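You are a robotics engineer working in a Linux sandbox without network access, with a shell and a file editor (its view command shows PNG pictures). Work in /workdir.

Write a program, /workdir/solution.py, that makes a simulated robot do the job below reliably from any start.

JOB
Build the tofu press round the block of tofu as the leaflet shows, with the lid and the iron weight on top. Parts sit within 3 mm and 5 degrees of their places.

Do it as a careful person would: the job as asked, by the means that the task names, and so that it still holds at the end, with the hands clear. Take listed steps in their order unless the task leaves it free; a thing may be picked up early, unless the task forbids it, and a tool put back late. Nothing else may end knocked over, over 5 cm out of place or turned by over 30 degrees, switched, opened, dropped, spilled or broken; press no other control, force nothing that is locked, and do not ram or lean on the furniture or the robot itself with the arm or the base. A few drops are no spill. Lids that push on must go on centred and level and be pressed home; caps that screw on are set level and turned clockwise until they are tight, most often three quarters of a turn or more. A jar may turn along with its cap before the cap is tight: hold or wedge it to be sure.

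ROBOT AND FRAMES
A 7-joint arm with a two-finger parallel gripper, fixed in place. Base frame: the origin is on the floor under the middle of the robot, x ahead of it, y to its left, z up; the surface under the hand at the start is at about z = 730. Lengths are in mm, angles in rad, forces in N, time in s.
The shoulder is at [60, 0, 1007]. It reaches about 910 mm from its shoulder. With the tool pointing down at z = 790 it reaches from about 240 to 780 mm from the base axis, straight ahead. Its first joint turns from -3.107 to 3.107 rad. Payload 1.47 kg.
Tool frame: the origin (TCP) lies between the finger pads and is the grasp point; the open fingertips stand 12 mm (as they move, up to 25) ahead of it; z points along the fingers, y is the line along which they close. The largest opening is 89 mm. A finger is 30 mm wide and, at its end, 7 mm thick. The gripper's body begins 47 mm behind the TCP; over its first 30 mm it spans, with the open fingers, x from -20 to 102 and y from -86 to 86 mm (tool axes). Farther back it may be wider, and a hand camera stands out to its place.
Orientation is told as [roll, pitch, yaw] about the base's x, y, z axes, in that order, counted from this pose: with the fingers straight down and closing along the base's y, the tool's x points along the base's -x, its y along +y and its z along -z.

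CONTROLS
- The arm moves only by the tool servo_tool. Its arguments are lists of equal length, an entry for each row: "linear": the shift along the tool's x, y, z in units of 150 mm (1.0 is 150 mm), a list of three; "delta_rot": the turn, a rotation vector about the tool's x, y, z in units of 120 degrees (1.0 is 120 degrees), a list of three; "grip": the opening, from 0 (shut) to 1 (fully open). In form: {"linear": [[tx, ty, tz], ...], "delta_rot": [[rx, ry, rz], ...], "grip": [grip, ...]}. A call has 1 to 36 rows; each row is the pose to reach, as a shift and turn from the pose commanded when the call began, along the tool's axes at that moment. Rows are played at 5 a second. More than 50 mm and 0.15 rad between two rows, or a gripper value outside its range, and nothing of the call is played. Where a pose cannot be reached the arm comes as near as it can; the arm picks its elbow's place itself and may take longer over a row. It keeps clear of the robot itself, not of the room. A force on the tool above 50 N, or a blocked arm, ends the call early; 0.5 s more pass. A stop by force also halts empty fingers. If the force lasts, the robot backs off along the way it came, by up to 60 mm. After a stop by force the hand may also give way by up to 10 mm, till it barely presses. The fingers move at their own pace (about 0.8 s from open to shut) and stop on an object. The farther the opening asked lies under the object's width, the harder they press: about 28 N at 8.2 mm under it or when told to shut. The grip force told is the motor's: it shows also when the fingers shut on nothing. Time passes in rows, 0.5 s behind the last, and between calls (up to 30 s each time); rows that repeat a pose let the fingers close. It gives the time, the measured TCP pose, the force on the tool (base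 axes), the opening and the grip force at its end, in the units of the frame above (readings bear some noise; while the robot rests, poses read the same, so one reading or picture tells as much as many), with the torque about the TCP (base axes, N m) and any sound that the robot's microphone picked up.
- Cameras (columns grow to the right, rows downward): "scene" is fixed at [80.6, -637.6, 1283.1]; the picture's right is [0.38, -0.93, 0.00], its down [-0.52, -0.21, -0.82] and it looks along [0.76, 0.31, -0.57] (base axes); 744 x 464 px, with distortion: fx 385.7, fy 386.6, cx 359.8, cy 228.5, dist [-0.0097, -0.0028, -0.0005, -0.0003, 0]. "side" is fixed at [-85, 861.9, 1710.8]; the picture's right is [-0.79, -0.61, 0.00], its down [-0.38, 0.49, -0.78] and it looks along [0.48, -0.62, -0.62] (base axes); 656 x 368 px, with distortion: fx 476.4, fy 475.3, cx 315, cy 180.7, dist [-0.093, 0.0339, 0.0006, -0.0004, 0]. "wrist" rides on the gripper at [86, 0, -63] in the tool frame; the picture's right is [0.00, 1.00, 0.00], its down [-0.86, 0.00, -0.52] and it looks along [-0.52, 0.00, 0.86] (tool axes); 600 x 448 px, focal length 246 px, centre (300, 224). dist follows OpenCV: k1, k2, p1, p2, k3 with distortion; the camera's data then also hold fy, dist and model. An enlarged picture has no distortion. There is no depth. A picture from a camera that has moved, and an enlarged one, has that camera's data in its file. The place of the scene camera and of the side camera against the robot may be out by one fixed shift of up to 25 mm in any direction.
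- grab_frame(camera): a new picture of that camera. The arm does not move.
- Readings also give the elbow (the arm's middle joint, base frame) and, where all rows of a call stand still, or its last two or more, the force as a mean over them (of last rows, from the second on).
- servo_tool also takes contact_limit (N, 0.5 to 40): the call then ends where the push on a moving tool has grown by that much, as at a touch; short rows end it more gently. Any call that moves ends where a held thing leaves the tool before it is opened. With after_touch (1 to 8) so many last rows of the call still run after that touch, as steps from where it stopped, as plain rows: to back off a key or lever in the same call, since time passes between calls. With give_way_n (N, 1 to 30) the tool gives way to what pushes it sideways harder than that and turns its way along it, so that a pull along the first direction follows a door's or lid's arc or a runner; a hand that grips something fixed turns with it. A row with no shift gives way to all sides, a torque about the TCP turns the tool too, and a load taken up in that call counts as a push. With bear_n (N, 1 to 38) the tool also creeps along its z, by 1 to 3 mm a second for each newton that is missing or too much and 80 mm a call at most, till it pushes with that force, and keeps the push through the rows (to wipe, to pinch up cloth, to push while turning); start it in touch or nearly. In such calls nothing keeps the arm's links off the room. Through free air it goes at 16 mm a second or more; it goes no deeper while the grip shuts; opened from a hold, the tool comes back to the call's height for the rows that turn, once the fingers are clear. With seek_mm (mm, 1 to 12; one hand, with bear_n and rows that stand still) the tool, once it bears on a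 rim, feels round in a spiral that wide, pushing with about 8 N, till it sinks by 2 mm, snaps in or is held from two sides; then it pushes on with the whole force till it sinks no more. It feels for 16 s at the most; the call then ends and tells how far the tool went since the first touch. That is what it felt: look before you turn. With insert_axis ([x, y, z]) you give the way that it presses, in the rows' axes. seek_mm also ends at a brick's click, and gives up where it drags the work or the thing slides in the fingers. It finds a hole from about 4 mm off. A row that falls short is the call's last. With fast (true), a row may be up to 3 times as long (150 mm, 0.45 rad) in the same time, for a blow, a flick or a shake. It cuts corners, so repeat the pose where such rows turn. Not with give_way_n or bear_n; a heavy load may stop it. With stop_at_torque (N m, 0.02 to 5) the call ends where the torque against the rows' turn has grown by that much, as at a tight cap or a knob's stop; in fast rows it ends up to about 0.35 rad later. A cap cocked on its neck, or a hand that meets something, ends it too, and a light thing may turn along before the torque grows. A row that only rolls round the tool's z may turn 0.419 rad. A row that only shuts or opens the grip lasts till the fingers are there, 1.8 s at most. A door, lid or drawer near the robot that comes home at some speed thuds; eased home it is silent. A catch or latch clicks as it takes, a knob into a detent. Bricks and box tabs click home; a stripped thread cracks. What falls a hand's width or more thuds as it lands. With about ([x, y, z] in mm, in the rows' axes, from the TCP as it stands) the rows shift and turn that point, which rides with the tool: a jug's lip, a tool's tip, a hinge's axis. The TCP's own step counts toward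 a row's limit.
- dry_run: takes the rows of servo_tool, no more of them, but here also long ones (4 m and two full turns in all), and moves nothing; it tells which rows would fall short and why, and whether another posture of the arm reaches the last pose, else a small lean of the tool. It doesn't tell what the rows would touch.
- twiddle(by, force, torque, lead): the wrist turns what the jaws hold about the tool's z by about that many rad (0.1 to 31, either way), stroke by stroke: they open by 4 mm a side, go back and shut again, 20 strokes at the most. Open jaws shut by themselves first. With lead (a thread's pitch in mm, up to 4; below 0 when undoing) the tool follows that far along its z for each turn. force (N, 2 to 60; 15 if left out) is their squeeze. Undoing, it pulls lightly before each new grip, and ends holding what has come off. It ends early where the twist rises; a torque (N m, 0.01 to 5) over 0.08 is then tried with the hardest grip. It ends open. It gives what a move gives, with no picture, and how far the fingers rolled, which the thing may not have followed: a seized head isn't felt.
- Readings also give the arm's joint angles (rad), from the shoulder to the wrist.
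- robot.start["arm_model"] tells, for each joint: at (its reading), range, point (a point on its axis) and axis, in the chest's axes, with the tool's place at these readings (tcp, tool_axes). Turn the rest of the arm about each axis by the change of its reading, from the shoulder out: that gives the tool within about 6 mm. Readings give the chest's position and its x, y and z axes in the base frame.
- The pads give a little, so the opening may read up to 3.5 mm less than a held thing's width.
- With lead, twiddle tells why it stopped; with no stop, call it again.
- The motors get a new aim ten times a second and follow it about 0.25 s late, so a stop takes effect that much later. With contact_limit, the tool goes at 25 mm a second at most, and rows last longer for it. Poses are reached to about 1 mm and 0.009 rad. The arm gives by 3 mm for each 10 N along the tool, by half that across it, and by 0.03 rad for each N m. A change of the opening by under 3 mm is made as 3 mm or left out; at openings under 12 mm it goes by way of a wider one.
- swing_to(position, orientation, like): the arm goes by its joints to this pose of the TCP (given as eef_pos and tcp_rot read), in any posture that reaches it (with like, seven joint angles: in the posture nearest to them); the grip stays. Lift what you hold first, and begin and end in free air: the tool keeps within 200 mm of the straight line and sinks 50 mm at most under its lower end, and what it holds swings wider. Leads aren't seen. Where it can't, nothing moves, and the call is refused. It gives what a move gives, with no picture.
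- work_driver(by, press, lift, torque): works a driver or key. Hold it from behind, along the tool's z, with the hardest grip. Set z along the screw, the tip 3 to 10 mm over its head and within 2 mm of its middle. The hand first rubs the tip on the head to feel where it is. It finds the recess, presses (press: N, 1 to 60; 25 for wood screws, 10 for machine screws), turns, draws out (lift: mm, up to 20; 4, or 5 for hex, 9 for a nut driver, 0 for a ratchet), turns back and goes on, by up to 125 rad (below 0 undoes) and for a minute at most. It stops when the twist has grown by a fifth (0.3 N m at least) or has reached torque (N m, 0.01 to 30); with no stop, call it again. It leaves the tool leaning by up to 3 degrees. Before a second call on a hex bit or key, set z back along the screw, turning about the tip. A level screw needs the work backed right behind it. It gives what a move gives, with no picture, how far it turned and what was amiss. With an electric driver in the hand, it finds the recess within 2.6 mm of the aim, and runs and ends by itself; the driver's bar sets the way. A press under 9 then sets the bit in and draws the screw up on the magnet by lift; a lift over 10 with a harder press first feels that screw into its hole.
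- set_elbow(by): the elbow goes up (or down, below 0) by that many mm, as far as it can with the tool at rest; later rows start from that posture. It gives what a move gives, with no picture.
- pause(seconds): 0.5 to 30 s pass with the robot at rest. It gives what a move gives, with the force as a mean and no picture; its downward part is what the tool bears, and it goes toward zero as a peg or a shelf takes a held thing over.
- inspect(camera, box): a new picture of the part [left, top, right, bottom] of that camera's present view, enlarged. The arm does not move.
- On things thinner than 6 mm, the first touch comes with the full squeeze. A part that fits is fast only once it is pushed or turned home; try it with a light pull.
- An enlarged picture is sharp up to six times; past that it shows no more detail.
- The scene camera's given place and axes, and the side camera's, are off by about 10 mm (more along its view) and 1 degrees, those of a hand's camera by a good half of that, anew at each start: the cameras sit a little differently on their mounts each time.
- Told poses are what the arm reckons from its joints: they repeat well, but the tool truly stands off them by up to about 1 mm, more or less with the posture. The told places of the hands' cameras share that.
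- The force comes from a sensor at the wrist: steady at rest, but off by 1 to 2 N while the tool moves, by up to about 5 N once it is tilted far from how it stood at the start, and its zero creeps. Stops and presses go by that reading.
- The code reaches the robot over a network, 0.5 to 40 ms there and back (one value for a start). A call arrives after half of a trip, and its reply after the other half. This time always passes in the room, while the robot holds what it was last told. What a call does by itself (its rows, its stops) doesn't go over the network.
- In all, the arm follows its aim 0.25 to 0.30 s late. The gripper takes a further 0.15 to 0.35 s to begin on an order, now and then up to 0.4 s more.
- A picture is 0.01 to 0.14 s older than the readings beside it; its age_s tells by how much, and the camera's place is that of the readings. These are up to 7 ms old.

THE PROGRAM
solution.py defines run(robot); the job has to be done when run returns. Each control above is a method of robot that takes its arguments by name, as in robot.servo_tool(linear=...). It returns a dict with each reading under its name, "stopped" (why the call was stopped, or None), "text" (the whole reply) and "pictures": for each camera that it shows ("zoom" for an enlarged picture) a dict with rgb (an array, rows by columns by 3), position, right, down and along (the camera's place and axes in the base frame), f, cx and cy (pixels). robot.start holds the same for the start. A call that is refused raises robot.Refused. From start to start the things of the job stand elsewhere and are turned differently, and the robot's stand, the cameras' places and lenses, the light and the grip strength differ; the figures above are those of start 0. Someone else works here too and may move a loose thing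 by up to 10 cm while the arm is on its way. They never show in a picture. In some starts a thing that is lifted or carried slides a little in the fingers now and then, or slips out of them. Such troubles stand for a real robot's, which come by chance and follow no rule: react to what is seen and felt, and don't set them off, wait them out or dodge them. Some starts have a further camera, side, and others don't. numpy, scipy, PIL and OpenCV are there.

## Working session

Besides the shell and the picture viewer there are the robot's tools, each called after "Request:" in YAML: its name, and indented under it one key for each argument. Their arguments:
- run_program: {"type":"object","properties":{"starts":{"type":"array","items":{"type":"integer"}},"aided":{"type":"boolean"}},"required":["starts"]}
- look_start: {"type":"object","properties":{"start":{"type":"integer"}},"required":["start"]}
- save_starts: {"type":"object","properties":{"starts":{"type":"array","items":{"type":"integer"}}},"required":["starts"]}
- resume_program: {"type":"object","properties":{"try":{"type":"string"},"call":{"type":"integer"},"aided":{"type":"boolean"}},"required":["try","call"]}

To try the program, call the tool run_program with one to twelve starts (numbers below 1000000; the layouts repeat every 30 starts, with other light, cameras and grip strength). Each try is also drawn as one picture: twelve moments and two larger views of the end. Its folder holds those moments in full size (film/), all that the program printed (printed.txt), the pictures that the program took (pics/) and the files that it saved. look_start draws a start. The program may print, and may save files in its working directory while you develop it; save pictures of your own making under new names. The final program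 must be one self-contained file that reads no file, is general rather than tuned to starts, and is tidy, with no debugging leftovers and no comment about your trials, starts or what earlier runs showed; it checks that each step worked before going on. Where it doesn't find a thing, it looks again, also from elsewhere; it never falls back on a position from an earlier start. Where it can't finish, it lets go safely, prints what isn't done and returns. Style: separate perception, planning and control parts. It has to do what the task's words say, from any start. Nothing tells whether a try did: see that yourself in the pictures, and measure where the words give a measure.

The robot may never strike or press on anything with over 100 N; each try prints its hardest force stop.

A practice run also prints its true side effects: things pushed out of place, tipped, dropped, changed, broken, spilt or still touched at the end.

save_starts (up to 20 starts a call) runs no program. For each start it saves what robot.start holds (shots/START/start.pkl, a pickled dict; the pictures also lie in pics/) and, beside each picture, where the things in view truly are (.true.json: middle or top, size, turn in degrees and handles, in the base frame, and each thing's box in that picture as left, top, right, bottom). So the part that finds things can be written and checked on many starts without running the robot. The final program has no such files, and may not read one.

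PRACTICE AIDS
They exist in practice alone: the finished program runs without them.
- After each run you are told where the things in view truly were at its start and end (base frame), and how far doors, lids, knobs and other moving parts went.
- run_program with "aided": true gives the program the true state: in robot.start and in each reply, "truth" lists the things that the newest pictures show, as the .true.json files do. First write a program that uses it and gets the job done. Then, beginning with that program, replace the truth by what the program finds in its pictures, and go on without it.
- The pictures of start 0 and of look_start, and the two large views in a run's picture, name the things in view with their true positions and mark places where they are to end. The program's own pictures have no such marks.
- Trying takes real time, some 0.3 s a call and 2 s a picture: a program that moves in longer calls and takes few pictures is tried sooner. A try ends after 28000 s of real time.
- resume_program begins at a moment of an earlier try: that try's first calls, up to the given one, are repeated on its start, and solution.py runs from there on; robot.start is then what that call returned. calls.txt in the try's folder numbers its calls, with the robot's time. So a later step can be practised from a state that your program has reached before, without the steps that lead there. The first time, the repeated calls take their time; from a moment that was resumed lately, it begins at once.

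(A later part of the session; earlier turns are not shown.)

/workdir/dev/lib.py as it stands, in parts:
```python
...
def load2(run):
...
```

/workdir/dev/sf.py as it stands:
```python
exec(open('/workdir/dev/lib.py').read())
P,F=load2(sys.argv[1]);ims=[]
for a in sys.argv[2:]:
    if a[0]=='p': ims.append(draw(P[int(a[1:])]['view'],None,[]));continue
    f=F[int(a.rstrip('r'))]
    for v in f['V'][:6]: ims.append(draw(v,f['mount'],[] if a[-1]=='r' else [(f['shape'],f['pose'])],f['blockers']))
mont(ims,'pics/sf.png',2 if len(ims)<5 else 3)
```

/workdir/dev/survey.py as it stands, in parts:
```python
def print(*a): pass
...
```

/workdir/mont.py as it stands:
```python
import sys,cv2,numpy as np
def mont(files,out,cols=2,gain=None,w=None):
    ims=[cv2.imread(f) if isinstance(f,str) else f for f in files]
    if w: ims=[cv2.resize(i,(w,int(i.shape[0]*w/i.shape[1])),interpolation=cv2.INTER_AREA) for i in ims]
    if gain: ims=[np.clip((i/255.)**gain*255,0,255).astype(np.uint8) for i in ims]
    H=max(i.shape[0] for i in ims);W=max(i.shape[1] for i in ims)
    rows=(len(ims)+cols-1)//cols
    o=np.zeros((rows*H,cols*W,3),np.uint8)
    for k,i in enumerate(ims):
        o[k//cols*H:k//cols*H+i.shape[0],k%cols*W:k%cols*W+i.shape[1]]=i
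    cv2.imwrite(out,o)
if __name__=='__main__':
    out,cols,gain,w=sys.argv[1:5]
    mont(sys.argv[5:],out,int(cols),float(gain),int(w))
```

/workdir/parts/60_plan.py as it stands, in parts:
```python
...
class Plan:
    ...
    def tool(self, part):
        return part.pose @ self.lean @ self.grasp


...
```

```bash
cd /workdir; tail -45 solution.py | cut -c1-250; cat runs/024_start11/printed.txt | head -60 | cut -c1-250; head -5 runs/024_start11/calls.txt; python3 dev/t12.py
```

```text
def run(robot):
    out=[]
    def g(o,y=0,z=0,n=2):
        o=o if isinstance(o,list) else [o]*n
        return robot.servo_tool(linear=[[0,y/150,z/150]]*len(o),delta_rot=[[0,0,0]]*len(o),grip=[x/88.8 for x in o])
    P={'sep':[59.3,56.2,53.1,50,46.9],'rows':[59.3,[56.2,53.1,50,46.9,46.9]],'s53':[53.5,50.4,47.3],'s54':[57.8,54.7,51.6,48.5],'cur':[50.5,47.4]}
    for name,steps in P.items():
        for y in(1.3,-2.6,1.3,0,-2,3,-1):
            t0=g(80,y)['time_s'];s='%s y%.1f'%(name,y)
            for o in steps:
                r=g(o);s+=' | %.1f %.1f%s'%(r['width'],r['grasp_force'],' STOP%.1f'%(r['time_s']-t0) if r['stopped'] else '');t0=r['time_s']
                if r['stopped']: break
            out.append(s+str(r['ft_force']));g(80)
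    open('log.txt','w').write('\n'.join(out))
1 1.4 s servo_tool
2 4.1 s swing_to
3 5.3 s pause
4 5.3 s grab_frame
5 8.7 s servo_tool
 0 slab 660   30   66  | tofu ( 387,  31,778) r329 a -22 | long ( 703, 267,816) r696 a  36 | lid ( 682,-251,742) r671 a -62 | ring ( 601,-315,760) r626 a  29 plate [[555.0, -190.0]]
 1 slab 467  138 -108  | tofu ( 441, -81,786) r390 a -21 | long ( 580, 461,816) r695 a  77 | lid ( 751,-153,742) r708 a -33 | ring ( 657, 183,760) r625 a -66 plate [[498.0, -111.0]]
 2 slab 513   75  -27  | tofu ( 410,-113,787) r368 a -46 | long ( 669, 336,816) r696 a  58 | lid ( 748,-180,742) r711 a -80 | ring ( 716,  55,760) r658 a -80 plate []
 3 slab 511  -15  173  | tofu ( 746,  31,778) r687 a -72 | long ( 684, 222,816) r662 a  45 | lid ( 841,-354,742) r857 a  32 | ring ( 664,-271,760) r662 a -46 plate []
 4 slab 580   90  -90  | tofu ( 377, -43,778) r320 a -22 | long ( 612, 341,816) r649 a  72 | lid ( 742, 116,742) r692 a -72 | ring ( 737,-301,760) r741 a  67 plate []
 5 slab 397  -15  120  | tofu ( 839,-363,778) r859 a -31 | long ( 728, 233,816) r707 a  55 | lid ( 745,-133,742) r698 a  52 | ring ( 607,   1,760) r547 a  65 plate []
 6 slab 513   -2    2  | tofu ( 498,-279,784) r519 a -38 | long ( 742, 224,816) r718 a  71 | lid ( 732, -29,742) r673 a  89 | ring ( 742,-256,760) r728 a -62 plate []
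 7 slab 549   39  -76  | tofu ( 709,  92,778) r655 a  79 | long ( 560, 344,816) r607 a  76 | lid ( 718,-100,742) r665 a -41 | ring ( 814,-256,760) r796 a  10 plate [[555.0, -190.0]]
 8 slab 671  121 -168  | tofu ( 549,-258,782) r553 a  17 | long ( 625, 321,816) r650 a  61 | lid ( 475, 142,742) r439 a  15 | ring ( 687,-292,760) r692 a  81 plate [[555.0, -140.0]]
 9 slab 551   76  -88  | tofu ( 434,-103,783) r388 a -24 | long ( 594, 310,816) r618 a  66 | lid ( 725, -76,742) r669 a  41 | ring ( 684,-316,760) r699 a -19 plate [[506.0, -192.0]]
10 slab 540   57  101  | tofu ( 736, 165,778) r696 a  -5 | long ( 597, 308,816) r619 a  39 | lid ( 732, -81,742) r677 a -35 | ring ( 349, -49,760) r293 a -81 plate []
11 slab 626   92  118  | tofu ( 511,-214,787) r499 a -61 | long ( 679, 409,816) r742 a  90 | lid ( 715,-134,742) r668 a  83 | ring ( 511,-378,760) r588 a  74 plate [[519.0, -168.0]]
12 slab 670   34   -6  | tofu ( 525,-252,783) r529 a -63 | long ( 740, 255,816) r726 a  80 | lid ( 740,-202,742) r709 a  27 | ring ( 353, -25,760) r294 a -27 plate []
13 slab 574    1  104  | tofu ( 493,-263,784) r507 a   5 | long ( 668, 254,816) r659 a  43 | lid ( 747,-110,742) r696 a  71 | ring ( 745,-303,760) r749 a -61 plate [[585.0, -270.0]]
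14 slab 494  100   30  | tofu ( 554,-172,787) r523 a -20 | long ( 716, 363,816) r750 a  72 | lid ( 750, -37,742) r691 a -29 | ring ( 703,-188,760) r670 a  64 plate []
15 slab 660  -36 -149  | tofu ( 403,-245,787) r422 a  59 | long ( 649, 201,816) r622 a  70 | lid ( 748,-271,742) r739 a  58 | ring ( 578,-400,760) r655 a  69 plate [[459.0, -210.0]]
16 slab 532  133   14  | tofu ( 535,-324,778) r575 a  34 | long ( 621, 450,816) r719 a  70 | lid ( 732,-130,742) r685 a  -4 | ring ( 696, -16,760) r636 a  11 plate [[555.0, -90.0]]
17 slab 505   27   10  | tofu ( 336,-229,783) r359 a  59 | long ( 746, 230,816) r723 a  47 | lid ( 735,-188,742) r701 a  12 | ring ( 813,-351,760) r831 a -65 plate [[425.0, -187.0]]
18 slab 636  114  -10  | tofu ( 853,-229,778) r825 a -70 | long ( 593, 363,816) r645 a  71 | lid ( 739,-100,742) r686 a -49 | ring ( 517,-317,760) r556 a -58 plate [[555.0, -140.0]]
19 slab 587   53 -132  | tofu ( 451,-150,784) r419 a  50 | long ( 638, 300,816) r651 a  35 | lid ( 751,-281,742) r746 a  61 | ring ( 616,-342,760) r653 a -52 plate []
[  60.2    0.1 1007.2] 297.6914510025439 351.22061442916475 246.78125000000003 75.98479361943916
```

```bash
cd /workdir; cat runs/024_start11/log.txt | cut -c1-200; ./lg 022_start11 '^> take' 24; ./lg 022_start0 '^> take' 24
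```

```text
sep y1.3 | 58.8 0.0 | 55.9 0.6 | 52.8 2.5 | 49.9 3.3 | 49.9 8.1 STOP2.3[-0.2, 0.4, 1.7]
sep y-2.6 | 60.0 0.7 | 55.9 1.5 | 53.2 3.0 | 60.0 0.0 STOP1.5[-0.2, 0.1, -0.1]
sep y1.3 | 59.2 0.0 | 56.4 0.9 | 52.4 2.3 | 50.9 2.6 | 49.9 9.2 STOP2.1[0.2, -0.7, -0.2]
sep y0.0 | 59.5 0.0 | 56.9 0.0 | 52.8 0.0 | 52.4 5.1 STOP1.4[-0.3, -0.4, -0.2]
sep y-2.0 | 59.2 0.1 | 56.4 0.7 | 53.5 0.8 | 49.6 2.6 | 47.2 4.3[-0.5, -0.8, 2.9]
sep y3.0 | 59.2 0.1 | 56.4 0.8 | 54.0 0.4 | 50.9 2.4 | 47.5 6.6 STOP1.9[0.0, 0.0, 0.3]
sep y-1.0 | 59.2 0.0 | 55.9 0.1 | 53.5 1.2 | 49.2 2.0 | 48.0 4.1 STOP2.0[0.8, -0.3, 0.2]
rows y1.3 | 58.8 0.1 | 48.0 6.5 STOP2.2[0.3, -0.4, 0.1]
rows y-2.6 | 59.5 0.1 | 46.4 5.9[-1.1, -0.1, 2.7]
rows y1.3 | 59.5 0.0 | 50.4 1.4 STOP2.2[-0.2, 0.4, 0.0]
rows y0.0 | 59.5 0.0 | 48.4 6.9 STOP2.6[-0.7, -0.1, 0.0]
rows y-2.0 | 59.2 0.0 | 49.2 9.7 STOP2.4[0.3, -0.6, 0.2]
rows y3.0 | 59.2 0.0 | 47.2 5.4 STOP2.6[0.3, 0.0, 0.1]
rows y-1.0 | 59.5 0.0 | 46.8 4.4[0.2, -1.2, 0.8]
s53 y1.3 | 54.0 0.6 | 49.6 7.0 | 49.6 0.2 STOP0.9[0.9, -0.2, -0.6]
s53 y-2.6 | 54.0 0.5 | 50.9 2.2 | 49.2 2.3 STOP2.0[0.4, -0.5, 0.0]
s53 y1.3 | 53.2 0.4 | 49.9 1.3 | 47.5 3.0[0.1, -0.5, 0.5]
s53 y0.0 | 53.2 0.1 | 51.1 1.8 | 46.8 4.3[0.6, -0.3, 0.9]
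s53 y-2.0 | 54.0 0.4 | 49.9 1.8 | 48.4 8.6 STOP2.1[0.0, 0.0, -0.3]
s53 y3.0 | 53.5 1.2 | 49.9 2.2 | 47.5 3.2[-0.1, -0.1, 1.5]
s53 y-1.0 | 53.5 0.8 | 50.4 2.0 | 57.1 0.0 STOP1.7[-0.5, -0.6, 0.2]
s54 y1.3 | 58.0 0.0 | 55.2 0.2 | 52.0 1.7 | 47.5 3.1[-0.2, 0.2, 1.2]
s54 y-2.6 | 58.3 0.4 | 54.8 0.4 | 54.4 0.1 | 49.2 2.3[-0.3, -0.2, 0.0]
s54 y1.3 | 58.0 0.0 | 55.2 0.2 | 49.2 15.6 | 46.8 0.1[-0.4, 0.1, -0.2]
s54 y0.0 | 58.0 0.1 | 55.2 0.0 | 51.6 1.7 | 48.0 3.2[0.1, -0.1, 0.6]
s54 y-2.0 | 58.0 0.0 | 55.2 1.0 | 52.0 2.2 | 47.5 3.6[0.4, -1.1, 0.7]
s54 y3.0 | 58.0 1.2 | 55.2 0.7 | 52.0 0.1 STOP1.8[-0.3, -0.3, -0.2]
s54 y-1.0 | 58.0 0.0 | 54.8 0.0 | 52.0 0.0 STOP1.7[-0.2, -0.2, 0.3]
cur y1.3 | 50.9 1.9 | 50.4 9.0 STOP1.7[-0.3, 0.3, 0.0]
cur y-2.6 | 50.4 2.3 | 49.6 1.3 STOP1.9[0.1, -0.6, 0.0]
cur y1.3 | 51.1 1.7 | 48.0 6.6 STOP1.9[-0.2, -0.3, -0.1]
cur y0.0 | 51.1 2.1 | 46.8 4.4[-0.3, -0.8, 0.6]
cur y-2.0 | 50.4 2.5 | 49.6 2.6 STOP1.9[-0.8, -0.3, -0.1]
cur y3.0 | 51.6 3.3 | 48.4 3.4[0.9, -0.4, 1.1]
cur y-1.0 | 51.1 1.7 | 48.8 7.9 STOP2.0[-1.8, 1.0, 0.8]
> take tofu grasp (0.00 0.00 -12.42 | 0.00 0.00 0.00)(0.00 0.00 0.00 | 0.00 0.00 0.00)
   #37 r27  t78.1 pos [ 524.5 -190.8  897.3] F [ 0.2 -0.1  0.7] w 88.8 gf 0.0   err (0.52 -0.30 -0.39 | 0.18 0.02 0.00)
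   #38 r4  t79.5 pos [ 510.7 -213.6  894.1] F [-0.4  0.   0.3] w 88.8 gf 0.1   err (0.11 0.44 -0.53 | -0.24 0.02 0.20)
  fit53 track tofu sc 0.98 n 77 [511.68 -213.81 785.22] yaw 94.40 tilt 0.21 d (-0.54 0.09 -0.50 | 0.25 0.17 -0.11) true [511.0, -214.0, 763.0] 94.0 top 787.0
   #41 r5  t82.4 pos [ 511.7 -213.7  823.1] F [-0.1 -0.1  0.3] w 88.8 gf 0.1   err (0.08 -0.41 -0.02 | 0.01 -0.16 -0.02)
  fit54 track tofu sc 0.97 n 92 [511.69 -213.97 785.20] yaw 94.34 tilt 0.09 d (-0.16 0.01 -0.02 | -0.19 -0.07 -0.05) true [511.0, -214.0, 763.0] 94.0 top 787.0
   #44 r13 cl3.0 t86.8 pos [ 510.9 -213.5  772.6] F [ 0.  -0.2  0.3] w 88.8 gf 0.0   err (-0.30 0.21 0.45 | -0.18 -0.09 -0.07)
   #45 r2  t89.1 pos [ 511.3 -213.6  773.3] F [-0.3 -0.4  0.2] w 52.4 gf 5.9 stopped in row 2: the held thing left the tool  err (-0.10 -0.23 -0.36 | -0.14 -0.07 -0.05)
   #46 r2  t90.0 pos [ 511.2 -213.6  773.4] F [ 0.3 -0.5  0.7] w 51.6 gf 2.6   err (-0.01 0.10 -0.10 | 0.00 0.00 0.00)
   #47 r2  t92.2 pos [ 511.2 -213.4  773.2] F [-0.8 -0.3  2. ] w 52.0 gf 10.7 stopped in row 2: the held thing left the tool  err (-0.21 0.08 0.10 | -0.11 -0.06 -0.06)
   #48 r2  t93.2 pos [ 511.3 -213.4  773.6] F [0.7 0.1 0.9] w 48.4 gf 4.3   err (0.01 -0.10 -0.40 | 0.00 0.00 0.00)
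   #49 r10  t95.8 pos [ 511.5 -213.2  883.4] F [ 0.1 -0.3 -3.1] w 48.4 gf 2.8   err (-0.18 -0.32 0.13 | 0.00 0.00 0.00)
   TRUTH firm tofu block [511.0, -213.0, 873.0] 95.0 tilt 0
  fit55 track_held tofu sc 0.81 n 67 [511.61 -213.32 870.49] yaw 94.58 tilt 0.31 d (-0.23 0.05 0.15 | -0.01 0.12 0.11) true [511.0, -213.0, 873.0] 95.0 top 897.0
> put tofu
   #52 r14  t100.4 pos [625.7  92.5 861.2] F [-0.3  0.  -2.8] w 48.4 gf 3.2   err (-0.12 0.04 0.52 | -0.07 -0.10 0.24)
   TRUTH firm tofu block [626.0, 92.0, 851.0] 118.0 tilt 0
  fit56 track_press press sc 0.91 n 104 [626.42 91.73 755.19] yaw 118.06 tilt 0.03 d (0.06 0.11 -0.26 | 0.01 -0.03 -0.08) true [626.0, 92.0, 743.0] 118.0 top 756.0
   #55 r8 cl3.0 t103.9 pos [625.6  92.3 836.3] F [-0.4  0.  -2.9] w 48.4 gf 3.3   err (0.07 0.12 0.10 | -0.01 -0.14 0.17)
   TRUTH firm tofu block [626.0, 92.0, 826.0] 118.0 tilt 0
  fit57 track_held tofu sc 0.81 n 67 [626.01 92.14 823.32] yaw 117.95 tilt 0.06 d (0.08 0.05 -0.12 | -0.07 0.10 0.17) true [626.0, 92.0, 826.0] 118.0 top 850.0
  fit58 track_press press sc 0.91 n 92 [626.53 91.55 754.95] yaw 118.17 tilt 0.03 d (-0.21 -0.01 -0.24 | -0.00 -0.00 0.11) true [626.0, 92.0, 743.0] 118.0 top 756.0
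   #59 r9 cl3.0 t107.6 pos [626.   92.1 803.3] F [-0.3 -0.3 -3.1] w 48.4 gf 3.3   err (0.13 -0.10 -0.03 | -0.06 -0.04 -0.30)
   TRUTH firm tofu block [626.0, 92.0, 793.0] 118.0 tilt 0
> take tofu grasp (0.00 0.00 -12.42 | 0.00 0.00 0.00)(0.00 0.00 0.00 | 0.00 0.00 0.00)
   #37 r20  t75.0 pos [389.2  22.9 883.7] F [ 0.   0.1 -0.1] w 88.4 gf 0.0   err (-0.56 0.19 0.53 | -0.03 -0.11 -0.12)
  fit53 track tofu sc 0.91 n 83 [386.19 32.14 775.85] yaw 163.47 tilt 0.02 d (1.96 -1.72 -1.02 | 2.97 2.20 1.20) true [387.0, 31.0, 754.0] -17.0 top 778.0
   #40 r5  t77.8 pos [386.6  31.6 813.6] F [ 0.1  0.  -0.1] w 88.4 gf 0.1   err (0.45 -0.05 -0.02 | 0.12 0.07 0.32)
  fit54 track tofu sc 0.86 n 92 [386.46 31.94 775.75] yaw 163.56 tilt 0.43 d (-0.31 0.11 -0.10 | 0.26 -0.32 0.09) true [387.0, 31.0, 754.0] -17.0 top 778.0
   #43 r13 cl3.0 t82.3 pos [386.3  31.3 763.3] F [ 0.   0.1 -0.2] w 88.4 gf 0.0   err (-0.00 0.13 0.19 | 0.10 -0.01 0.41)
   #44 r2  t83.8 pos [386.5  31.4 763.7] F [0.  0.3 1.1] w 51.7 gf 3.1   err (0.16 -0.05 -0.26 | 0.01 -0.01 -0.21)
   #45 r2  t85.2 pos [386.5  31.3 763.8] F [-0.4  0.1  0.9] w 48.5 gf 5.0   err (0.19 0.05 -0.36 | 0.01 -0.01 -0.21)
   #46 r11  t87.4 pos [386.4  32.3 860.4] F [ 0.  -0.1 -3.3] w 48.8 gf 3.7 stopped in row 9: the held thing left the tool  err (-0.06 -0.99 23.13 | -0.10 -0.01 -0.21)
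! Trouble in take a move was stopped: stopped in row 9: the held thing left the tool
> recover tofu
> put_back
   #47 r2  t88.3 pos [386.1  32.2 883.8] F [-0.1  0.1 -3.4] w 48.8 gf 4.2   err (-0.26 0.18 0.15 | 0.06 -0.11 -0.12)
   #48 r5  t89.9 pos [387.1  31.4 803.5] F [ 0.2  0.1 -3.4] w 48.8 gf 4.4   err (0.55 -0.27 0.30 | -0.06 -0.11 -0.00)
   #49 r7 cl3.0 t91.8 pos [386.3  31.4 779.2] F [-0.1  0.2 -3. ] w 48.8 gf 4.7   err (-0.22 -0.04 -0.40 | -0.17 -0.11 -0.00)
   #50 r32 cl2.0 t93.5 pos [386.2  31.5 776.8] F [-0.1  0.1 -2.3] w 48.8 gf 4.2 TOUCH6  err (-0.27 0.04 -22.60 | -0.01 -0.09 -0.00)
   #51 r2  t95.1 pos [386.2  31.4 776.8] F [ 0.2  0.1 -0.2] w 67.7 gf 0.0   err (0.03 0.10 0.00 | 0.00 0.00 0.00)
   #52 r6  t96.8 pos [386.3  31.  846.7] F [-0.3  0.3 -0.4] w 68.0 gf 0.3   err (0.24 0.45 0.10 | 0.06 0.23 0.00)
> take tofu grasp (0.00 0.00 -12.42 | 0.00 0.00 0.00)(0.00 0.00 0.00 | 0.00 0.00 0.00)
   #53 r4  t98.2 pos [386.9  31.7 896.7] F [-0.2  0.2 -0.2] w 88.7 gf 0.0   err (-0.12 0.39 -0.21 | 0.10 0.22 -0.11)
  fit55 track tofu sc 0.93 n 72 [385.52 32.00 776.02] yaw 164.03 tilt 0.25 d (0.49 0.25 -12.73 | -0.58 0.43 0.46) true [386.0, 31.0, 754.0] -16.0 top 778.0
   #56 r5  t101.0 pos [385.5  31.2 813.4] F [-0.2  0.3 -0.4] w 88.7 gf 0.0   err (0.13 0.16 0.38 | -0.02 -0.04 0.13)
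  fit56 track tofu sc 0.85 n 92 [385.44 32.04 775.82] yaw 164.14 tilt 0.36 d (0.09 -0.02 -0.20 | 0.39 -0.33 0.11) true [386.0, 31.0, 754.0] -16.0 top 778.0
   #59 r13 cl3.0 t105.5 pos [385.3  32.  763.8] F [-0.1  0.  -0.2] w 88.7 gf 0.1   err (-0.13 -0.40 -0.22 | -0.10 -0.12 0.30)
```

```bash
cd /workdir; cat > solution.py <<'E'
def run(robot):
    out=[]
    def g(o,y=0,z=0,n=2):
        o=o if isinstance(o,list) else [o]*n
        n=len(o)
        return robot.servo_tool(linear=[[0,y/150,z/150*(i+1)/n] for i in range(n)],delta_rot=[[0,0,0]]*len(o),grip=[x/88.8 for x in o])
    P={'A':[(50.5,0),(50.5,-8),(47.4,0),(47.4,-20)],'B':[(49,0),(49,-8),(49,-20)],'C':[(50.5,0),(47.4,-8),(47.4,-20)],'D':[(47.5,0),(47.5,-8),(47.5,-20)]}
    z0=robot.start['eef_pos'][2]
    for y in(1.3,-2.6,1.3,0,-2,3,-1):
        for name,steps in P.items():
            t0=g(80,y if name=='A' else 0)['time_s'];s='%s y%.1f'%(name,y)
            for o,z in steps:
                r=g(o,0,z);s+=' | %.1f %.1f Fz %.1f%s'%(r['width'],r['grasp_force'],r['ft_force'][2],' STOP%.1f'%(r['time_s']-t0) if r['stopped'] else '');t0=r['time_s']
            out.append(s)
            d=r['eef_pos'][2]-z0
            robot.servo_tool(linear=[[0,0,d/150*(i+1)/8] for i in range(8)],delta_rot=[[0,0,0]]*8,grip=[o/88.8]*8,contact_limit=2)
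            r=g(80);g(80,0,r['eef_pos'][2]-z0)
    open('log.txt','w').write('\n'.join(sorted(out,key=lambda s:s[0])))
E
```

```text
(no output)
```

Request:
resume_program:
  try: "022_start11"
  call: 44

```text
start 11: the program ran to its end; ended at 365 s after 203 calls; force stops 0; side effects: none; picture: runs/025_start11/film.png
truly, at the start (base frame, mm): grooved stone slab middle [626.0, 92.0, 743.0], turned 118.0 degrees; firm tofu block middle [511.0, -214.0, 763.0], turned 94.0 degrees; long mould board middle [636.0, 381.0, 777.0], turned -57.0 degrees; short mould board middle [549.0, 324.0, 773.0], turned -57.0 degrees; long mould board middle [679.0, 409.0, 777.0], turned -57.0 degrees; short mould board middle [592.0, 352.0, 773.0], turned -57.0 degrees; pressing lid middle [715.0, -134.0, 765.0], turned -109.0 degrees; iron ring weight middle [511.0, -378.0, 745.0], turned 34.0 degrees; blue tofu plate middle [519.0, -168.0, 734.0], turned -96.0 degrees
truly, at the end (base frame, mm): grooved stone slab middle [626.0, 92.0, 743.0], turned 118.0 degrees; firm tofu block middle [513.0, -210.0, 763.0], turned 95.0 degrees; long mould board middle [636.0, 381.0, 777.0], turned -57.0 degrees; short mould board middle [549.0, 324.0, 773.0], turned -57.0 degrees; long mould board middle [679.0, 409.0, 777.0], turned -57.0 degrees; short mould board middle [592.0, 352.0, 773.0], turned -57.0 degrees; pressing lid middle [715.0, -134.0, 765.0], turned -109.0 degrees; iron ring weight middle [511.0, -378.0, 745.0], turned 34.0 degrees; blue tofu plate middle [520.0, -168.0, 734.0], turned -96.0 degrees
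```

```bash
cd /workdir; cat runs/025_start11/log.txt
```

```text
A y1.3 | 51.6 2.1 Fz -0.8 STOP2.1 | 51.1 2.0 Fz -2.6 | 48.4 6.0 Fz 1.5 STOP2.2 | 47.2 3.3 Fz -3.0
A y-2.6 | 51.1 2.2 Fz 1.4 | 50.9 1.9 Fz -2.7 STOP1.1 | 47.2 4.6 Fz 0.3 | 46.8 3.0 Fz -2.9
A y1.3 | 51.1 1.8 Fz 1.2 | 50.9 0.8 Fz -3.1 | 49.6 3.2 Fz 0.2 STOP2.2 | 57.1 0.1 Fz -0.1 STOP1.4
A y0.0 | 50.9 1.6 Fz 0.4 | 50.9 1.2 Fz -2.3 STOP1.2 | 48.0 5.7 Fz 0.1 STOP2.0 | 48.4 0.1 Fz -0.2 STOP1.8
A y-2.0 | 50.9 2.2 Fz 0.8 | 50.9 0.7 Fz -3.3 | 46.8 3.4 Fz -3.3 | 46.8 3.3 Fz -3.1
A y3.0 | 51.6 2.8 Fz 1.8 | 50.9 1.2 Fz -3.1 | 48.4 6.8 Fz 0.9 STOP1.8 | 50.9 9.7 Fz 1.3 STOP1.0
A y-1.0 | 50.4 2.4 Fz 0.2 | 49.9 1.6 Fz -3.2 | 47.2 3.0 Fz -3.0 | 47.2 2.7 Fz -3.0
B y1.3 | 48.0 3.7 Fz 1.2 | 47.5 3.1 Fz -2.8 | 47.5 3.0 Fz -3.1
B y-2.6 | 49.9 2.3 Fz 0.6 | 49.6 1.0 Fz -3.0 | 49.6 1.6 Fz -2.9
B y1.3 | 49.9 2.4 Fz 1.1 | 49.6 1.3 Fz -2.8 | 49.6 1.4 Fz -2.6
B y0.0 | 48.0 3.7 Fz 0.9 | 47.5 2.7 Fz -3.1 | 47.5 2.6 Fz -3.2
B y-2.0 | 49.6 2.0 Fz 0.6 | 49.6 1.5 Fz -3.1 | 49.6 1.6 Fz -3.0
B y3.0 | 48.4 2.9 Fz 0.8 | 48.0 2.2 Fz -2.7 | 48.0 2.2 Fz -2.9
B y-1.0 | 48.8 2.4 Fz 0.5 | 48.4 1.9 Fz -3.1 | 48.8 1.9 Fz -3.1
C y1.3 | 49.9 1.5 Fz 0.2 | 47.2 3.3 Fz -3.5 | 47.2 3.5 Fz -3.3
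C y-2.6 | 51.1 1.5 Fz 0.5 | 46.8 3.6 Fz -3.0 | 46.8 3.7 Fz -2.8
C y1.3 | 51.6 0.9 Fz -0.3 STOP2.1 | 46.8 4.4 Fz -3.0 | 46.8 4.3 Fz -3.3
C y0.0 | 49.9 2.3 Fz 0.6 | 47.2 3.6 Fz -3.0 | 47.2 3.5 Fz -2.7
C y-2.0 | 51.1 1.7 Fz 0.1 | 48.4 7.7 Fz 0.9 STOP1.7 | 43.2 15.1 Fz -0.6 STOP1.8
C y3.0 | 50.9 1.7 Fz 0.2 | 48.4 7.7 Fz 0.8 STOP1.9 | 43.2 15.4 Fz -0.8 STOP1.7
C y-1.0 | 49.9 1.6 Fz 0.4 | 44.4 18.4 Fz -4.2 | 47.2 9.4 Fz -3.3 STOP1.1
D y1.3 | 48.4 3.6 Fz 1.1 | 48.4 2.5 Fz -2.9 | 48.4 2.2 Fz -2.9
D y-2.6 | 48.8 6.8 Fz 0.1 STOP2.2 | 47.5 2.9 Fz -2.9 | 47.5 2.8 Fz -3.3
D y1.3 | 49.2 3.1 Fz 0.2 STOP2.4 | 48.8 3.4 Fz 0.7 STOP1.5 | 50.9 0.4 Fz -1.5
D y0.0 | 48.4 2.9 Fz 0.5 | 48.0 2.3 Fz -2.9 | 48.0 1.9 Fz -3.0
D y-2.0 | 48.4 7.0 Fz -0.2 STOP2.2 | 48.8 2.8 Fz 1.5 STOP1.1 | 48.4 2.4 Fz -2.8
D y3.0 | 48.4 3.3 Fz 0.8 | 48.0 2.2 Fz -3.1 | 48.0 2.1 Fz -2.8
D y-1.0 | 48.4 2.8 Fz 0.8 | 48.4 1.8 Fz -3.1 | 48.4 2.5 Fz -3.1
```

```bash
cd /workdir; grep -n "Trouble\|^> \|TRUTH long" runs/022_start0/log.txt | tail -32 | cut -c1-160; python3 - <<'E'
exec(open('/workdir/dev/lib.py').read())
P,F=load2('022_start0')
for i,p in enumerate(P[-18:],len(P)-18): print(i,p['n'],p['zoom'],p['view'].tool[:3,3])
E
```

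```text
2:> survey
5:   TRUTH long mould board [703.0, 268.0, 777.0] -121.0 tilt 0
27:> find_all
37:> take tofu grasp (0.00 0.00 -12.42 | 0.00 0.00 0.00)(0.00 0.00 0.00 | 0.00 0.00 0.00)
46:! Trouble in take a move was stopped: stopped in row 9: the held thing left the tool; the commanded pose is now the measured one
47:> recover tofu
48:> put_back
55:> take tofu grasp (0.00 0.00 -12.42 | 0.00 0.00 0.00)(0.00 0.00 0.00 | 0.00 0.00 0.00)
67:> put tofu
79:> seat tofu
83:> check tofu
87:> take long board grasp (0.00 0.00 6.82 | 0.00 0.00 0.00)(0.00 0.00 0.00 | 0.00 0.00 0.00)
95:   TRUTH long mould board [657.0, 294.0, 889.0] -120.0 tilt 0
97:> put long board
99:   TRUTH long mould board [694.0, 16.0, 883.0] -114.0 tilt 0
102:   TRUTH long mould board [694.0, 16.0, 857.0] -114.0 tilt 0
106:   TRUTH long mould board [693.0, 16.0, 801.0] -114.0 tilt 0
109:> seat long board
114:> check long board
115:   TRUTH long mould board [694.0, 16.0, 787.0] -114.0 tilt 0
118:> take long board grasp (0.00 0.00 6.82 | 0.00 0.00 0.00)(0.00 0.00 0.00 | 0.00 0.00 0.00)
126:! Trouble in take the long board slipped out of the fingers
127:> recover long board
130:> locate long board
131:> search
132:> views_round
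135:   TRUTH long mould board [732.0, 253.0, 750.0] -121.0 tilt 114
138:> survey
152:> survey
165:! Trouble in search the long board was not found
166:! Trouble in locate the long board was not found
167:! Trouble in recover the long board was not found
30 108 True [693.252  16.278 899.86 ]
31 111 True [699.677 268.656 939.796]
32 114 True [702.153 267.983 869.881]
33 123 False [ 669.173  242.394 1032.616]
34 126 False [ 663.924  251.43  1032.402]
35 129 False [ 659.255  262.409 1032.442]
36 134 False [ 600.021  -30.068 1039.913]
37 137 False [ 599.865 -329.898 1040.36 ]
38 141 False [ 600.268 -249.93  1040.137]
39 144 False [ 600.392   30.265 1040.452]
40 147 False [ 600.179  330.06  1040.855]
41 151 False [ 600.15   249.792 1040.389]
42 155 False [ 480.092  -29.46  1039.823]
43 158 False [ 480.298 -329.529 1039.148]
44 162 False [ 480.179 -249.859 1039.306]
45 165 False [ 479.703   30.222 1039.723]
46 168 False [ 479.22   330.316 1040.425]
47 172 False [ 479.57   249.732 1039.642]
```

```bash
cd /workdir; python3 dev/sf.py 022_start0 p33 p34 p35 p40
```

```text
(no output)
```

View /workdir/pics/sf.png

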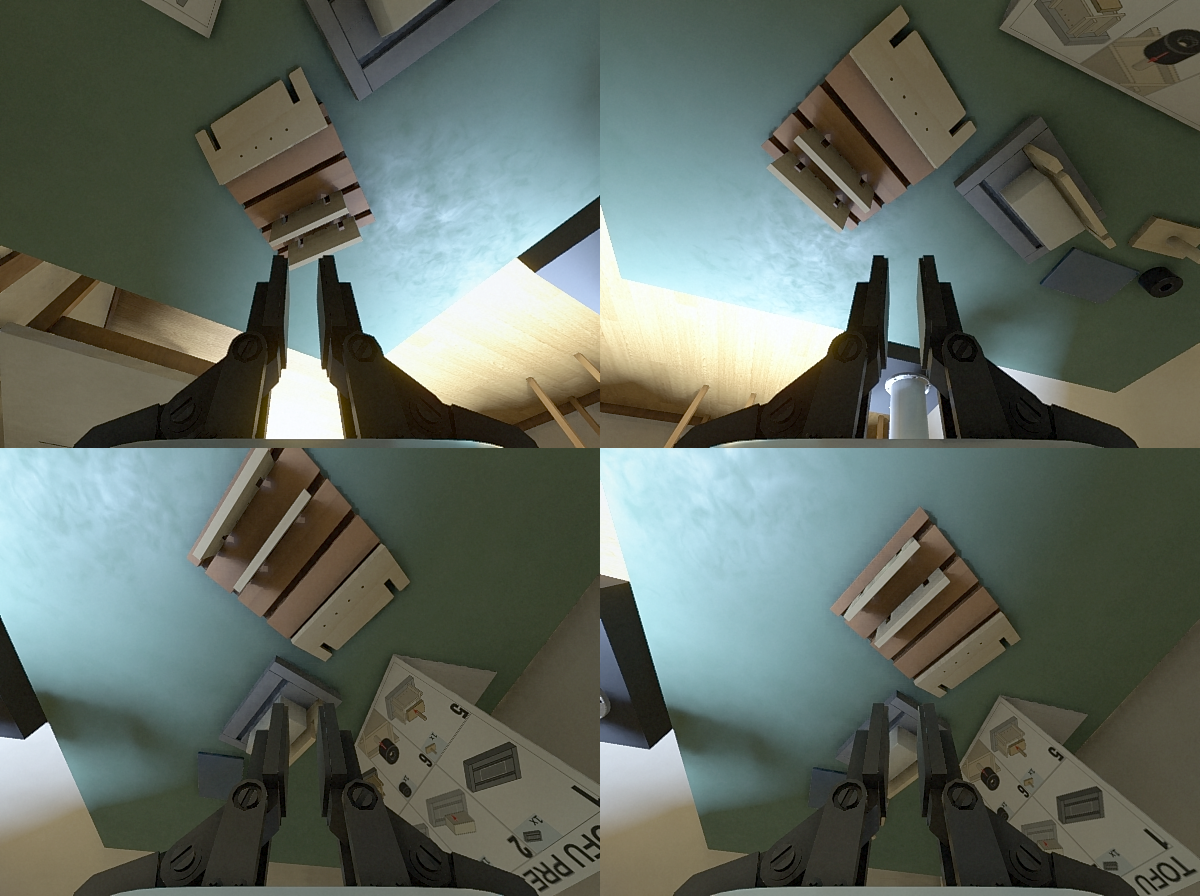

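```bash
cd /workdir; ./lg 022_start14 '^> take long' 75 | grep -v TRUTH | cut -c1-190
```

```text
> take long board grasp (0.00 0.00 6.82 | 0.00 0.00 0.00)(0.00 0.00 0.00 | 0.00 0.00 0.00)
   #65 r14  t118.5 pos [660.2 348.2 939.8] F [0.  0.1 0.1] w 35.7 gf 0.0   err (0.00 -1.10 0.08 | -0.11 0.18 -0.13)
  fit63 track long board sc 0.84 n 102 [665.04 353.64 815.21] yaw -79.12 tilt 0.04 d (-2.11 -1.22 2.10 | 0.04 -0.00 0.05) true [665.0, 353.0, 777.0] -79.0 top 816.0
   #68 r5  t121.2 pos [664.4 353.1 871.6] F [ 0.2  0.1 -0.1] w 35.7 gf 0.1   err (-0.07 -0.47 0.37 | 0.05 0.18 0.03)
  fit64 track long board sc 0.84 n 106 [664.49 353.17 814.27] yaw -79.14 tilt 0.09 d (0.36 -0.64 -0.94 | 0.04 0.03 -0.02) true [665.0, 353.0, 777.0] -79.0 top 816.0
   #71 r13 cl3.0 t125.6 pos [663.7 352.4 821.4] F [-0.3  0.2 -0.3] w 35.7 gf 0.2   err (-0.28 -0.66 -0.38 | -0.02 0.15 0.01)
   #72 r2  t127.2 pos [663.8 352.3 821.2] F [0.4 0.2 0. ] w 9.3 gf 28.0   err (-0.33 -0.42 -0.08 | -0.13 0.11 -0.11)
   #73 r10  t129.9 pos [662.5 352.2 932.3] F [-0.4 -0.1  0.1] w 8.7 gf 28.1   err (0.48 0.18 -0.94 | -0.13 0.11 0.01)
  fit65 track_held long board sc 0.86 n 101 [661.40 349.62 916.03] yaw -79.46 tilt 0.23 d (2.09 -1.73 -0.81 | 0.05 0.16 -0.36) true [662.0, 352.0, 888.0] -79.0 top 927.0
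> put long board
   #76 r14  t134.6 pos [513.6  67.1 927.2] F [ 0.   0.1 -0.2] w 8.7 gf 28.3   err (-0.37 0.19 -0.42 | -0.19 -0.08 -0.12)
  fit74 track_press press sc 0.79 n 153 [495.08 100.39 753.15] yaw 28.87 tilt 0.22 d (1.03 -0.60 -0.88 | 0.20 -0.01 -0.13) true [494.0, 100.0, 743.0] 30.0 top 756.0
   #79 r8 cl3.0 t138.0 pos [515.   66.9 900.8] F [-0.2  0.1 -0.3] w 8.7 gf 27.7   err (-0.21 0.20 -0.03 | 0.08 -0.20 0.16)
  fit75 track_held long board sc 0.89 n 83 [513.93 68.85 885.48] yaw -151.22 tilt 0.19 d (0.29 -1.46 -1.02 | 0.16 0.24 -0.28) true [513.0, 68.0, 857.0] -151.0 top 896.0
  fit76 track_press press sc 0.87 n 131 [495.03 100.42 753.57] yaw 28.96 tilt 0.16 d (-0.03 0.05 0.42 | -0.06 0.01 0.09) true [494.0, 100.0, 743.0] 30.0 top 756.0
   #83 r13 cl3.0 t142.4 pos [515.4  67.1 846.8] F [-0.1  0.3 -0.3] w 8.7 gf 27.3   err (-0.15 0.53 -0.57 | 0.03 0.17 0.17)
  fit77 track_held long board sc 0.91 n 100 [515.05 69.12 832.80] yaw -151.23 tilt 0.23 d (-0.08 -1.43 0.39 | 0.10 -0.19 -0.28) true [514.0, 68.0, 803.0] -151.0 top 843.0
  fit78 track_press press sc 0.78 n 141 [495.34 100.53 753.75] yaw 28.95 tilt 0.17 d (0.33 -0.06 0.18 | 0.01 -0.03 -0.01) true [494.0, 100.0, 743.0] 30.0 top 756.0
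> seat long board
   #87 r23 cl10.0 t148.1 pos [515.2  67.6 837.9] F [-0.6  0.7  0.8] w 8.7 gf 28.3 TOUCH19  err (-0.34 -0.18 -8.40 | 0.07 0.13 0.01)
  fit79 track_held long board sc 0.93 n 100 [514.80 69.60 823.80] yaw -151.06 tilt 0.36 d (-0.11 -1.46 0.40 | 0.06 0.12 -0.25) true [514.0, 68.0, 794.0] -151.0 top 833.0
   #90 r8  t151.5 pos [515.3  67.6 926.3] F [ 0.2  0.5 -0.5] w 8.7 gf 27.8   err (0.10 0.02 0.06 | -0.11 -0.00 0.12)
  fit80 track_held long board sc 0.89 n 100 [514.68 69.43 911.05] yaw -151.28 tilt 0.27 d (0.11 -1.46 -0.46 | 0.10 0.13 -0.33) true [514.0, 68.0, 882.0] -151.0 top 922.0
   #93 r3  t153.9 pos [515.5  67.9 927.2] F [ 0.1  0.3 -0.5] w 8.7 gf 27.9   err (0.15 -0.24 -0.13 | 0.06 -0.26 -0.29)
  fit81 track_press press sc 0.82 n 151 [495.41 100.13 753.68] yaw 28.95 tilt 0.15 d (-0.13 -0.38 -0.07 | -0.02 0.02 0.00) true [494.0, 100.0, 743.0] 30.0 top 756.0
   #96 r8 cl3.0 t157.2 pos [515.7  67.8 902. ] F [-0.1  0.3 -0.2] w 8.7 gf 28.1   err (0.36 -0.38 0.01 | 0.08 -0.36 -0.29)
  fit82 track_held long board sc 0.91 n 100 [515.10 69.32 887.44] yaw -150.80 tilt 0.30 d (0.08 -1.48 -0.21 | 0.12 0.08 -0.36) true [514.0, 68.0, 858.0] -150.0 top 898.0
  fit83 track_press press sc 0.87 n 132 [495.22 100.16 753.71] yaw 28.91 tilt 0.15 d (-0.16 0.12 0.03 | 0.01 -0.03 -0.04) true [494.0, 100.0, 743.0] 30.0 top 756.0
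   #100 r14 cl3.0 t161.9 pos [516.   67.5 846. ] F [ 0.   0.3 -0.2] w 8.7 gf 27.2   err (0.60 0.11 0.23 | 0.05 -0.20 -0.31)
  fit84 track_held long board sc 0.92 n 100 [515.28 69.52 832.07] yaw -150.71 tilt 0.36 d (-0.20 -1.44 0.53 | 0.12 -0.08 -0.27) true [514.0, 68.0, 802.0] -150.0 top 842.0
  fit85 track_press press sc 0.79 n 140 [494.86 100.51 753.65] yaw 28.98 tilt 0.15 d (-0.15 0.48 -0.07 | -0.01 0.01 0.07) true [494.0, 100.0, 743.0] 30.0 top 756.0
> seat long board
   #104 r22 cl10.0 t167.3 pos [515.1  67.6 837.5] F [-0.2  0.6 -0.6] w 8.7 gf 28.0 TOUCH18  err (-0.35 0.09 -8.35 | 0.21 0.14 -0.23)
  fit86 track_held long board sc 0.93 n 100 [514.63 69.64 822.62] yaw -151.01 tilt 0.08 d (0.11 -1.44 -0.21 | 0.08 0.04 -0.33) true [514.0, 68.0, 794.0] -150.0 top 833.0
   #107 r8  t170.7 pos [515.1  68.1 927.7] F [-0.1  0.3 -0.4] w 8.7 gf 27.7   err (0.26 -0.47 -0.89 | -0.63 -0.01 0.29)
  fit87 track_held long board sc 0.90 n 100 [514.38 69.41 911.89] yaw -151.02 tilt 0.23 d (0.12 -1.43 -0.30 | 0.16 0.04 -0.32) true [514.0, 68.0, 883.0] -150.0 top 922.0
   #110 r3  t173.1 pos [515.3  68.1 927.3] F [ 0.2  0.1 -0.6] w 8.7 gf 27.9   err (0.33 -0.28 -0.10 | -0.45 0.09 0.02)
  fit88 track_press press sc 0.81 n 151 [495.40 100.02 753.67] yaw 28.96 tilt 0.20 d (0.24 -0.69 0.02 | 0.05 0.02 -0.02) true [494.0, 100.0, 743.0] 30.0 top 756.0
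   #113 r8 cl3.0 t176.4 pos [515.9  67.9 902.5] F [ 0.3  0.2 -0.4] w 8.7 gf 28.0   err (0.48 -0.60 -0.29 | -0.38 0.10 -0.00)
  fit89 track_held long board sc 0.91 n 100 [515.31 69.55 887.68] yaw -151.06 tilt 0.17 d (-0.05 -1.45 0.10 | 0.10 -0.02 -0.34) true [514.0, 68.0, 858.0] -151.0 top 898.0
  fit90 track_press press sc 0.84 n 137 [495.17 100.18 753.34] yaw 28.95 tilt 0.16 d (-0.12 0.25 -0.32 | -0.04 -0.01 -0.01) true [494.0, 100.0, 743.0] 30.0 top 756.0
   #117 r14 cl3.0 t181.0 pos [515.5  67.7 846.1] F [ 0.1  0.  -0.3] w 8.7 gf 27.7   err (0.24 -0.31 -0.30 | -0.40 0.08 0.01)
  fit91 track_held long board sc 0.92 n 100 [514.80 69.16 831.02] yaw -150.99 tilt 0.15 d (0.00 -1.38 -0.05 | 0.07 0.02 -0.27) true [514.0, 68.0, 802.0] -151.0 top 841.0
  fit92 track_press press sc 0.80 n 149 [495.10 100.35 753.73] yaw 28.98 tilt 0.17 d (0.02 0.18 0.39 | 0.01 -0.02 0.03) true [494.0, 100.0, 743.0] 30.0 top 756.0
> seat long board
   #121 r21 cl10.0 t186.4 pos [514.8  67.9 837. ] F [ 0.2  0.3 -0.2] w 8.7 gf 27.3 TOUCH18  err (-0.22 -0.13 -7.26 | -0.18 -0.18 -0.11)
  fit93 track_held long board sc 0.91 n 100 [514.24 69.60 822.61] yaw -150.99 tilt 0.30 d (0.07 -1.35 -0.03 | 0.10 0.39 -0.30) true [513.0, 69.0, 793.0] -150.0 top 833.0
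   #124 r8  t189.8 pos [514.9  67.9 927.4] F [ 0.1  0.4 -0.6] w 8.7 gf 28.3   err (0.11 0.07 -0.57 | 0.00 0.00 0.11)
  fit94 track_held long board sc 0.87 n 100 [514.34 69.49 912.67] yaw -150.97 tilt 0.27 d (-0.07 -1.40 0.43 | 0.13 -0.05 -0.29) true [513.0, 68.0, 883.0] -150.0 top 922.0
   #127 r3  t192.2 pos [515.7  66.8 926.6] F [ 0.3  0.3 -0.7] w 8.7 gf 27.8   err (-0.14 0.82 0.23 | 0.20 0.19 0.50)
  fit95 track_press press sc 0.87 n 131 [495.24 100.12 753.24] yaw 28.95 tilt 0.19 d (0.01 -0.27 -0.49 | 0.01 0.05 -0.03) true [494.0, 100.0, 743.0] 30.0 top 756.0
   #130 r8 cl3.0 t195.6 pos [516.4  67.3 901.3] F [ 0.2  0.2 -0.6] w 8.7 gf 28.0   err (0.63 0.45 0.05 | 0.19 0.24 0.48)
  fit96 track_held long board sc 0.88 n 100 [515.56 68.91 886.40] yaw -151.49 tilt 0.49 d (0.02 -1.38 -0.38 | 0.11 0.12 -0.28) true [515.0, 68.0, 858.0] -151.0 top 897.0
  fit97 track_press press sc 0.87 n 132 [495.17 100.30 753.33] yaw 28.93 tilt 0.17 d (0.03 0.19 0.10 | -0.01 -0.01 -0.02) true [494.0, 100.0, 743.0] 30.0 top 756.0
   #134 r14 cl3.0 t200.2 pos [515.7  67.2 846.4] F [ 0.2  0.4 -0.3] w 8.7 gf 28.1   err (-0.12 0.44 -0.56 | 0.11 -0.11 0.45)
  fit98 track_held long board sc 0.92 n 100 [514.92 68.89 832.53] yaw -151.45 tilt 0.54 d (-0.04 -1.43 0.66 | 0.13 -0.32 -0.27) true [514.0, 68.0, 803.0] -151.0 top 842.0
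  fit99 track_press press sc 0.79 n 141 [494.99 100.31 753.75] yaw 28.96 tilt 0.14 d (-0.15 0.10 0.42 | -0.03 -0.02 0.03) true [494.0, 100.0, 743.0] 30.0 top 756.0
> seat long board
   #138 r22 cl10.0 t205.5 pos [515.5  67.7 838. ] F [ 0.1  0.5 -0.1] w 9.3 gf 27.6 TOUCH18  err (-0.53 -0.31 -8.90 | 0.20 0.09 0.16)
  fit100 track_held long board sc 0.93 n 102 [514.74 69.40 823.48] yaw -151.43 tilt 0.43 d (-0.08 -1.48 0.28 | 0.11 0.53 -0.33) true [514.0, 68.0, 794.0] -151.0 top 833.0
   #141 r8  t208.9 pos [515.8  68.1 925.9] F [ 0.   0.4 -0.3] w 8.7 gf 28.2   err (0.45 -0.21 0.43 | 0.00 0.00 0.05)
  fit101 track_held long board sc 0.88 n 100 [514.77 69.60 910.73] yaw -151.38 tilt 0.41 d (0.23 -1.42 -0.42 | 0.09 -0.03 -0.26) true [514.0, 69.0, 882.0] -151.0 top 921.0
! Trouble in put the long board did not go in
> recover long board
> put_back
   #144 r1  t210.9 pos [516.2  68.4 933.9] F [ 0.1  0.2 -0.6] w 8.7 gf 27.9   err (0.82 -0.21 -0.76 | 0.00 0.01 0.04)
   #145 r19  t215.4 pos [664.6 355.6 861.1] F [ 0.3  0.5 -0.4] w 8.7 gf 28.3   err (0.37 -0.73 1.29 | 0.12 0.00 0.05)
   #146 r7 cl3.0 t217.4 pos [665.1 355.6 836.9] F [ 0.2  0.6 -0.7] w 8.7 gf 28.5   err (0.26 -0.24 0.49 | 0.12 0.00 0.05)
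   #147 r32 cl2.0 t222.6 pos [665.7 355.7 820.8] F [0.1 0.3 0.8] w 8.7 gf 27.5 TOUCH24  err (-0.17 0.60 -8.90 | 0.09 0.17 0.03)
   #148 r2  t224.0 pos [664.8 355.3 820.8] F [ 0.1  0.5 -0.1] w 20.9 gf 0.0   err (-0.22 -0.96 0.01 | -0.23 -0.46 0.00)
```

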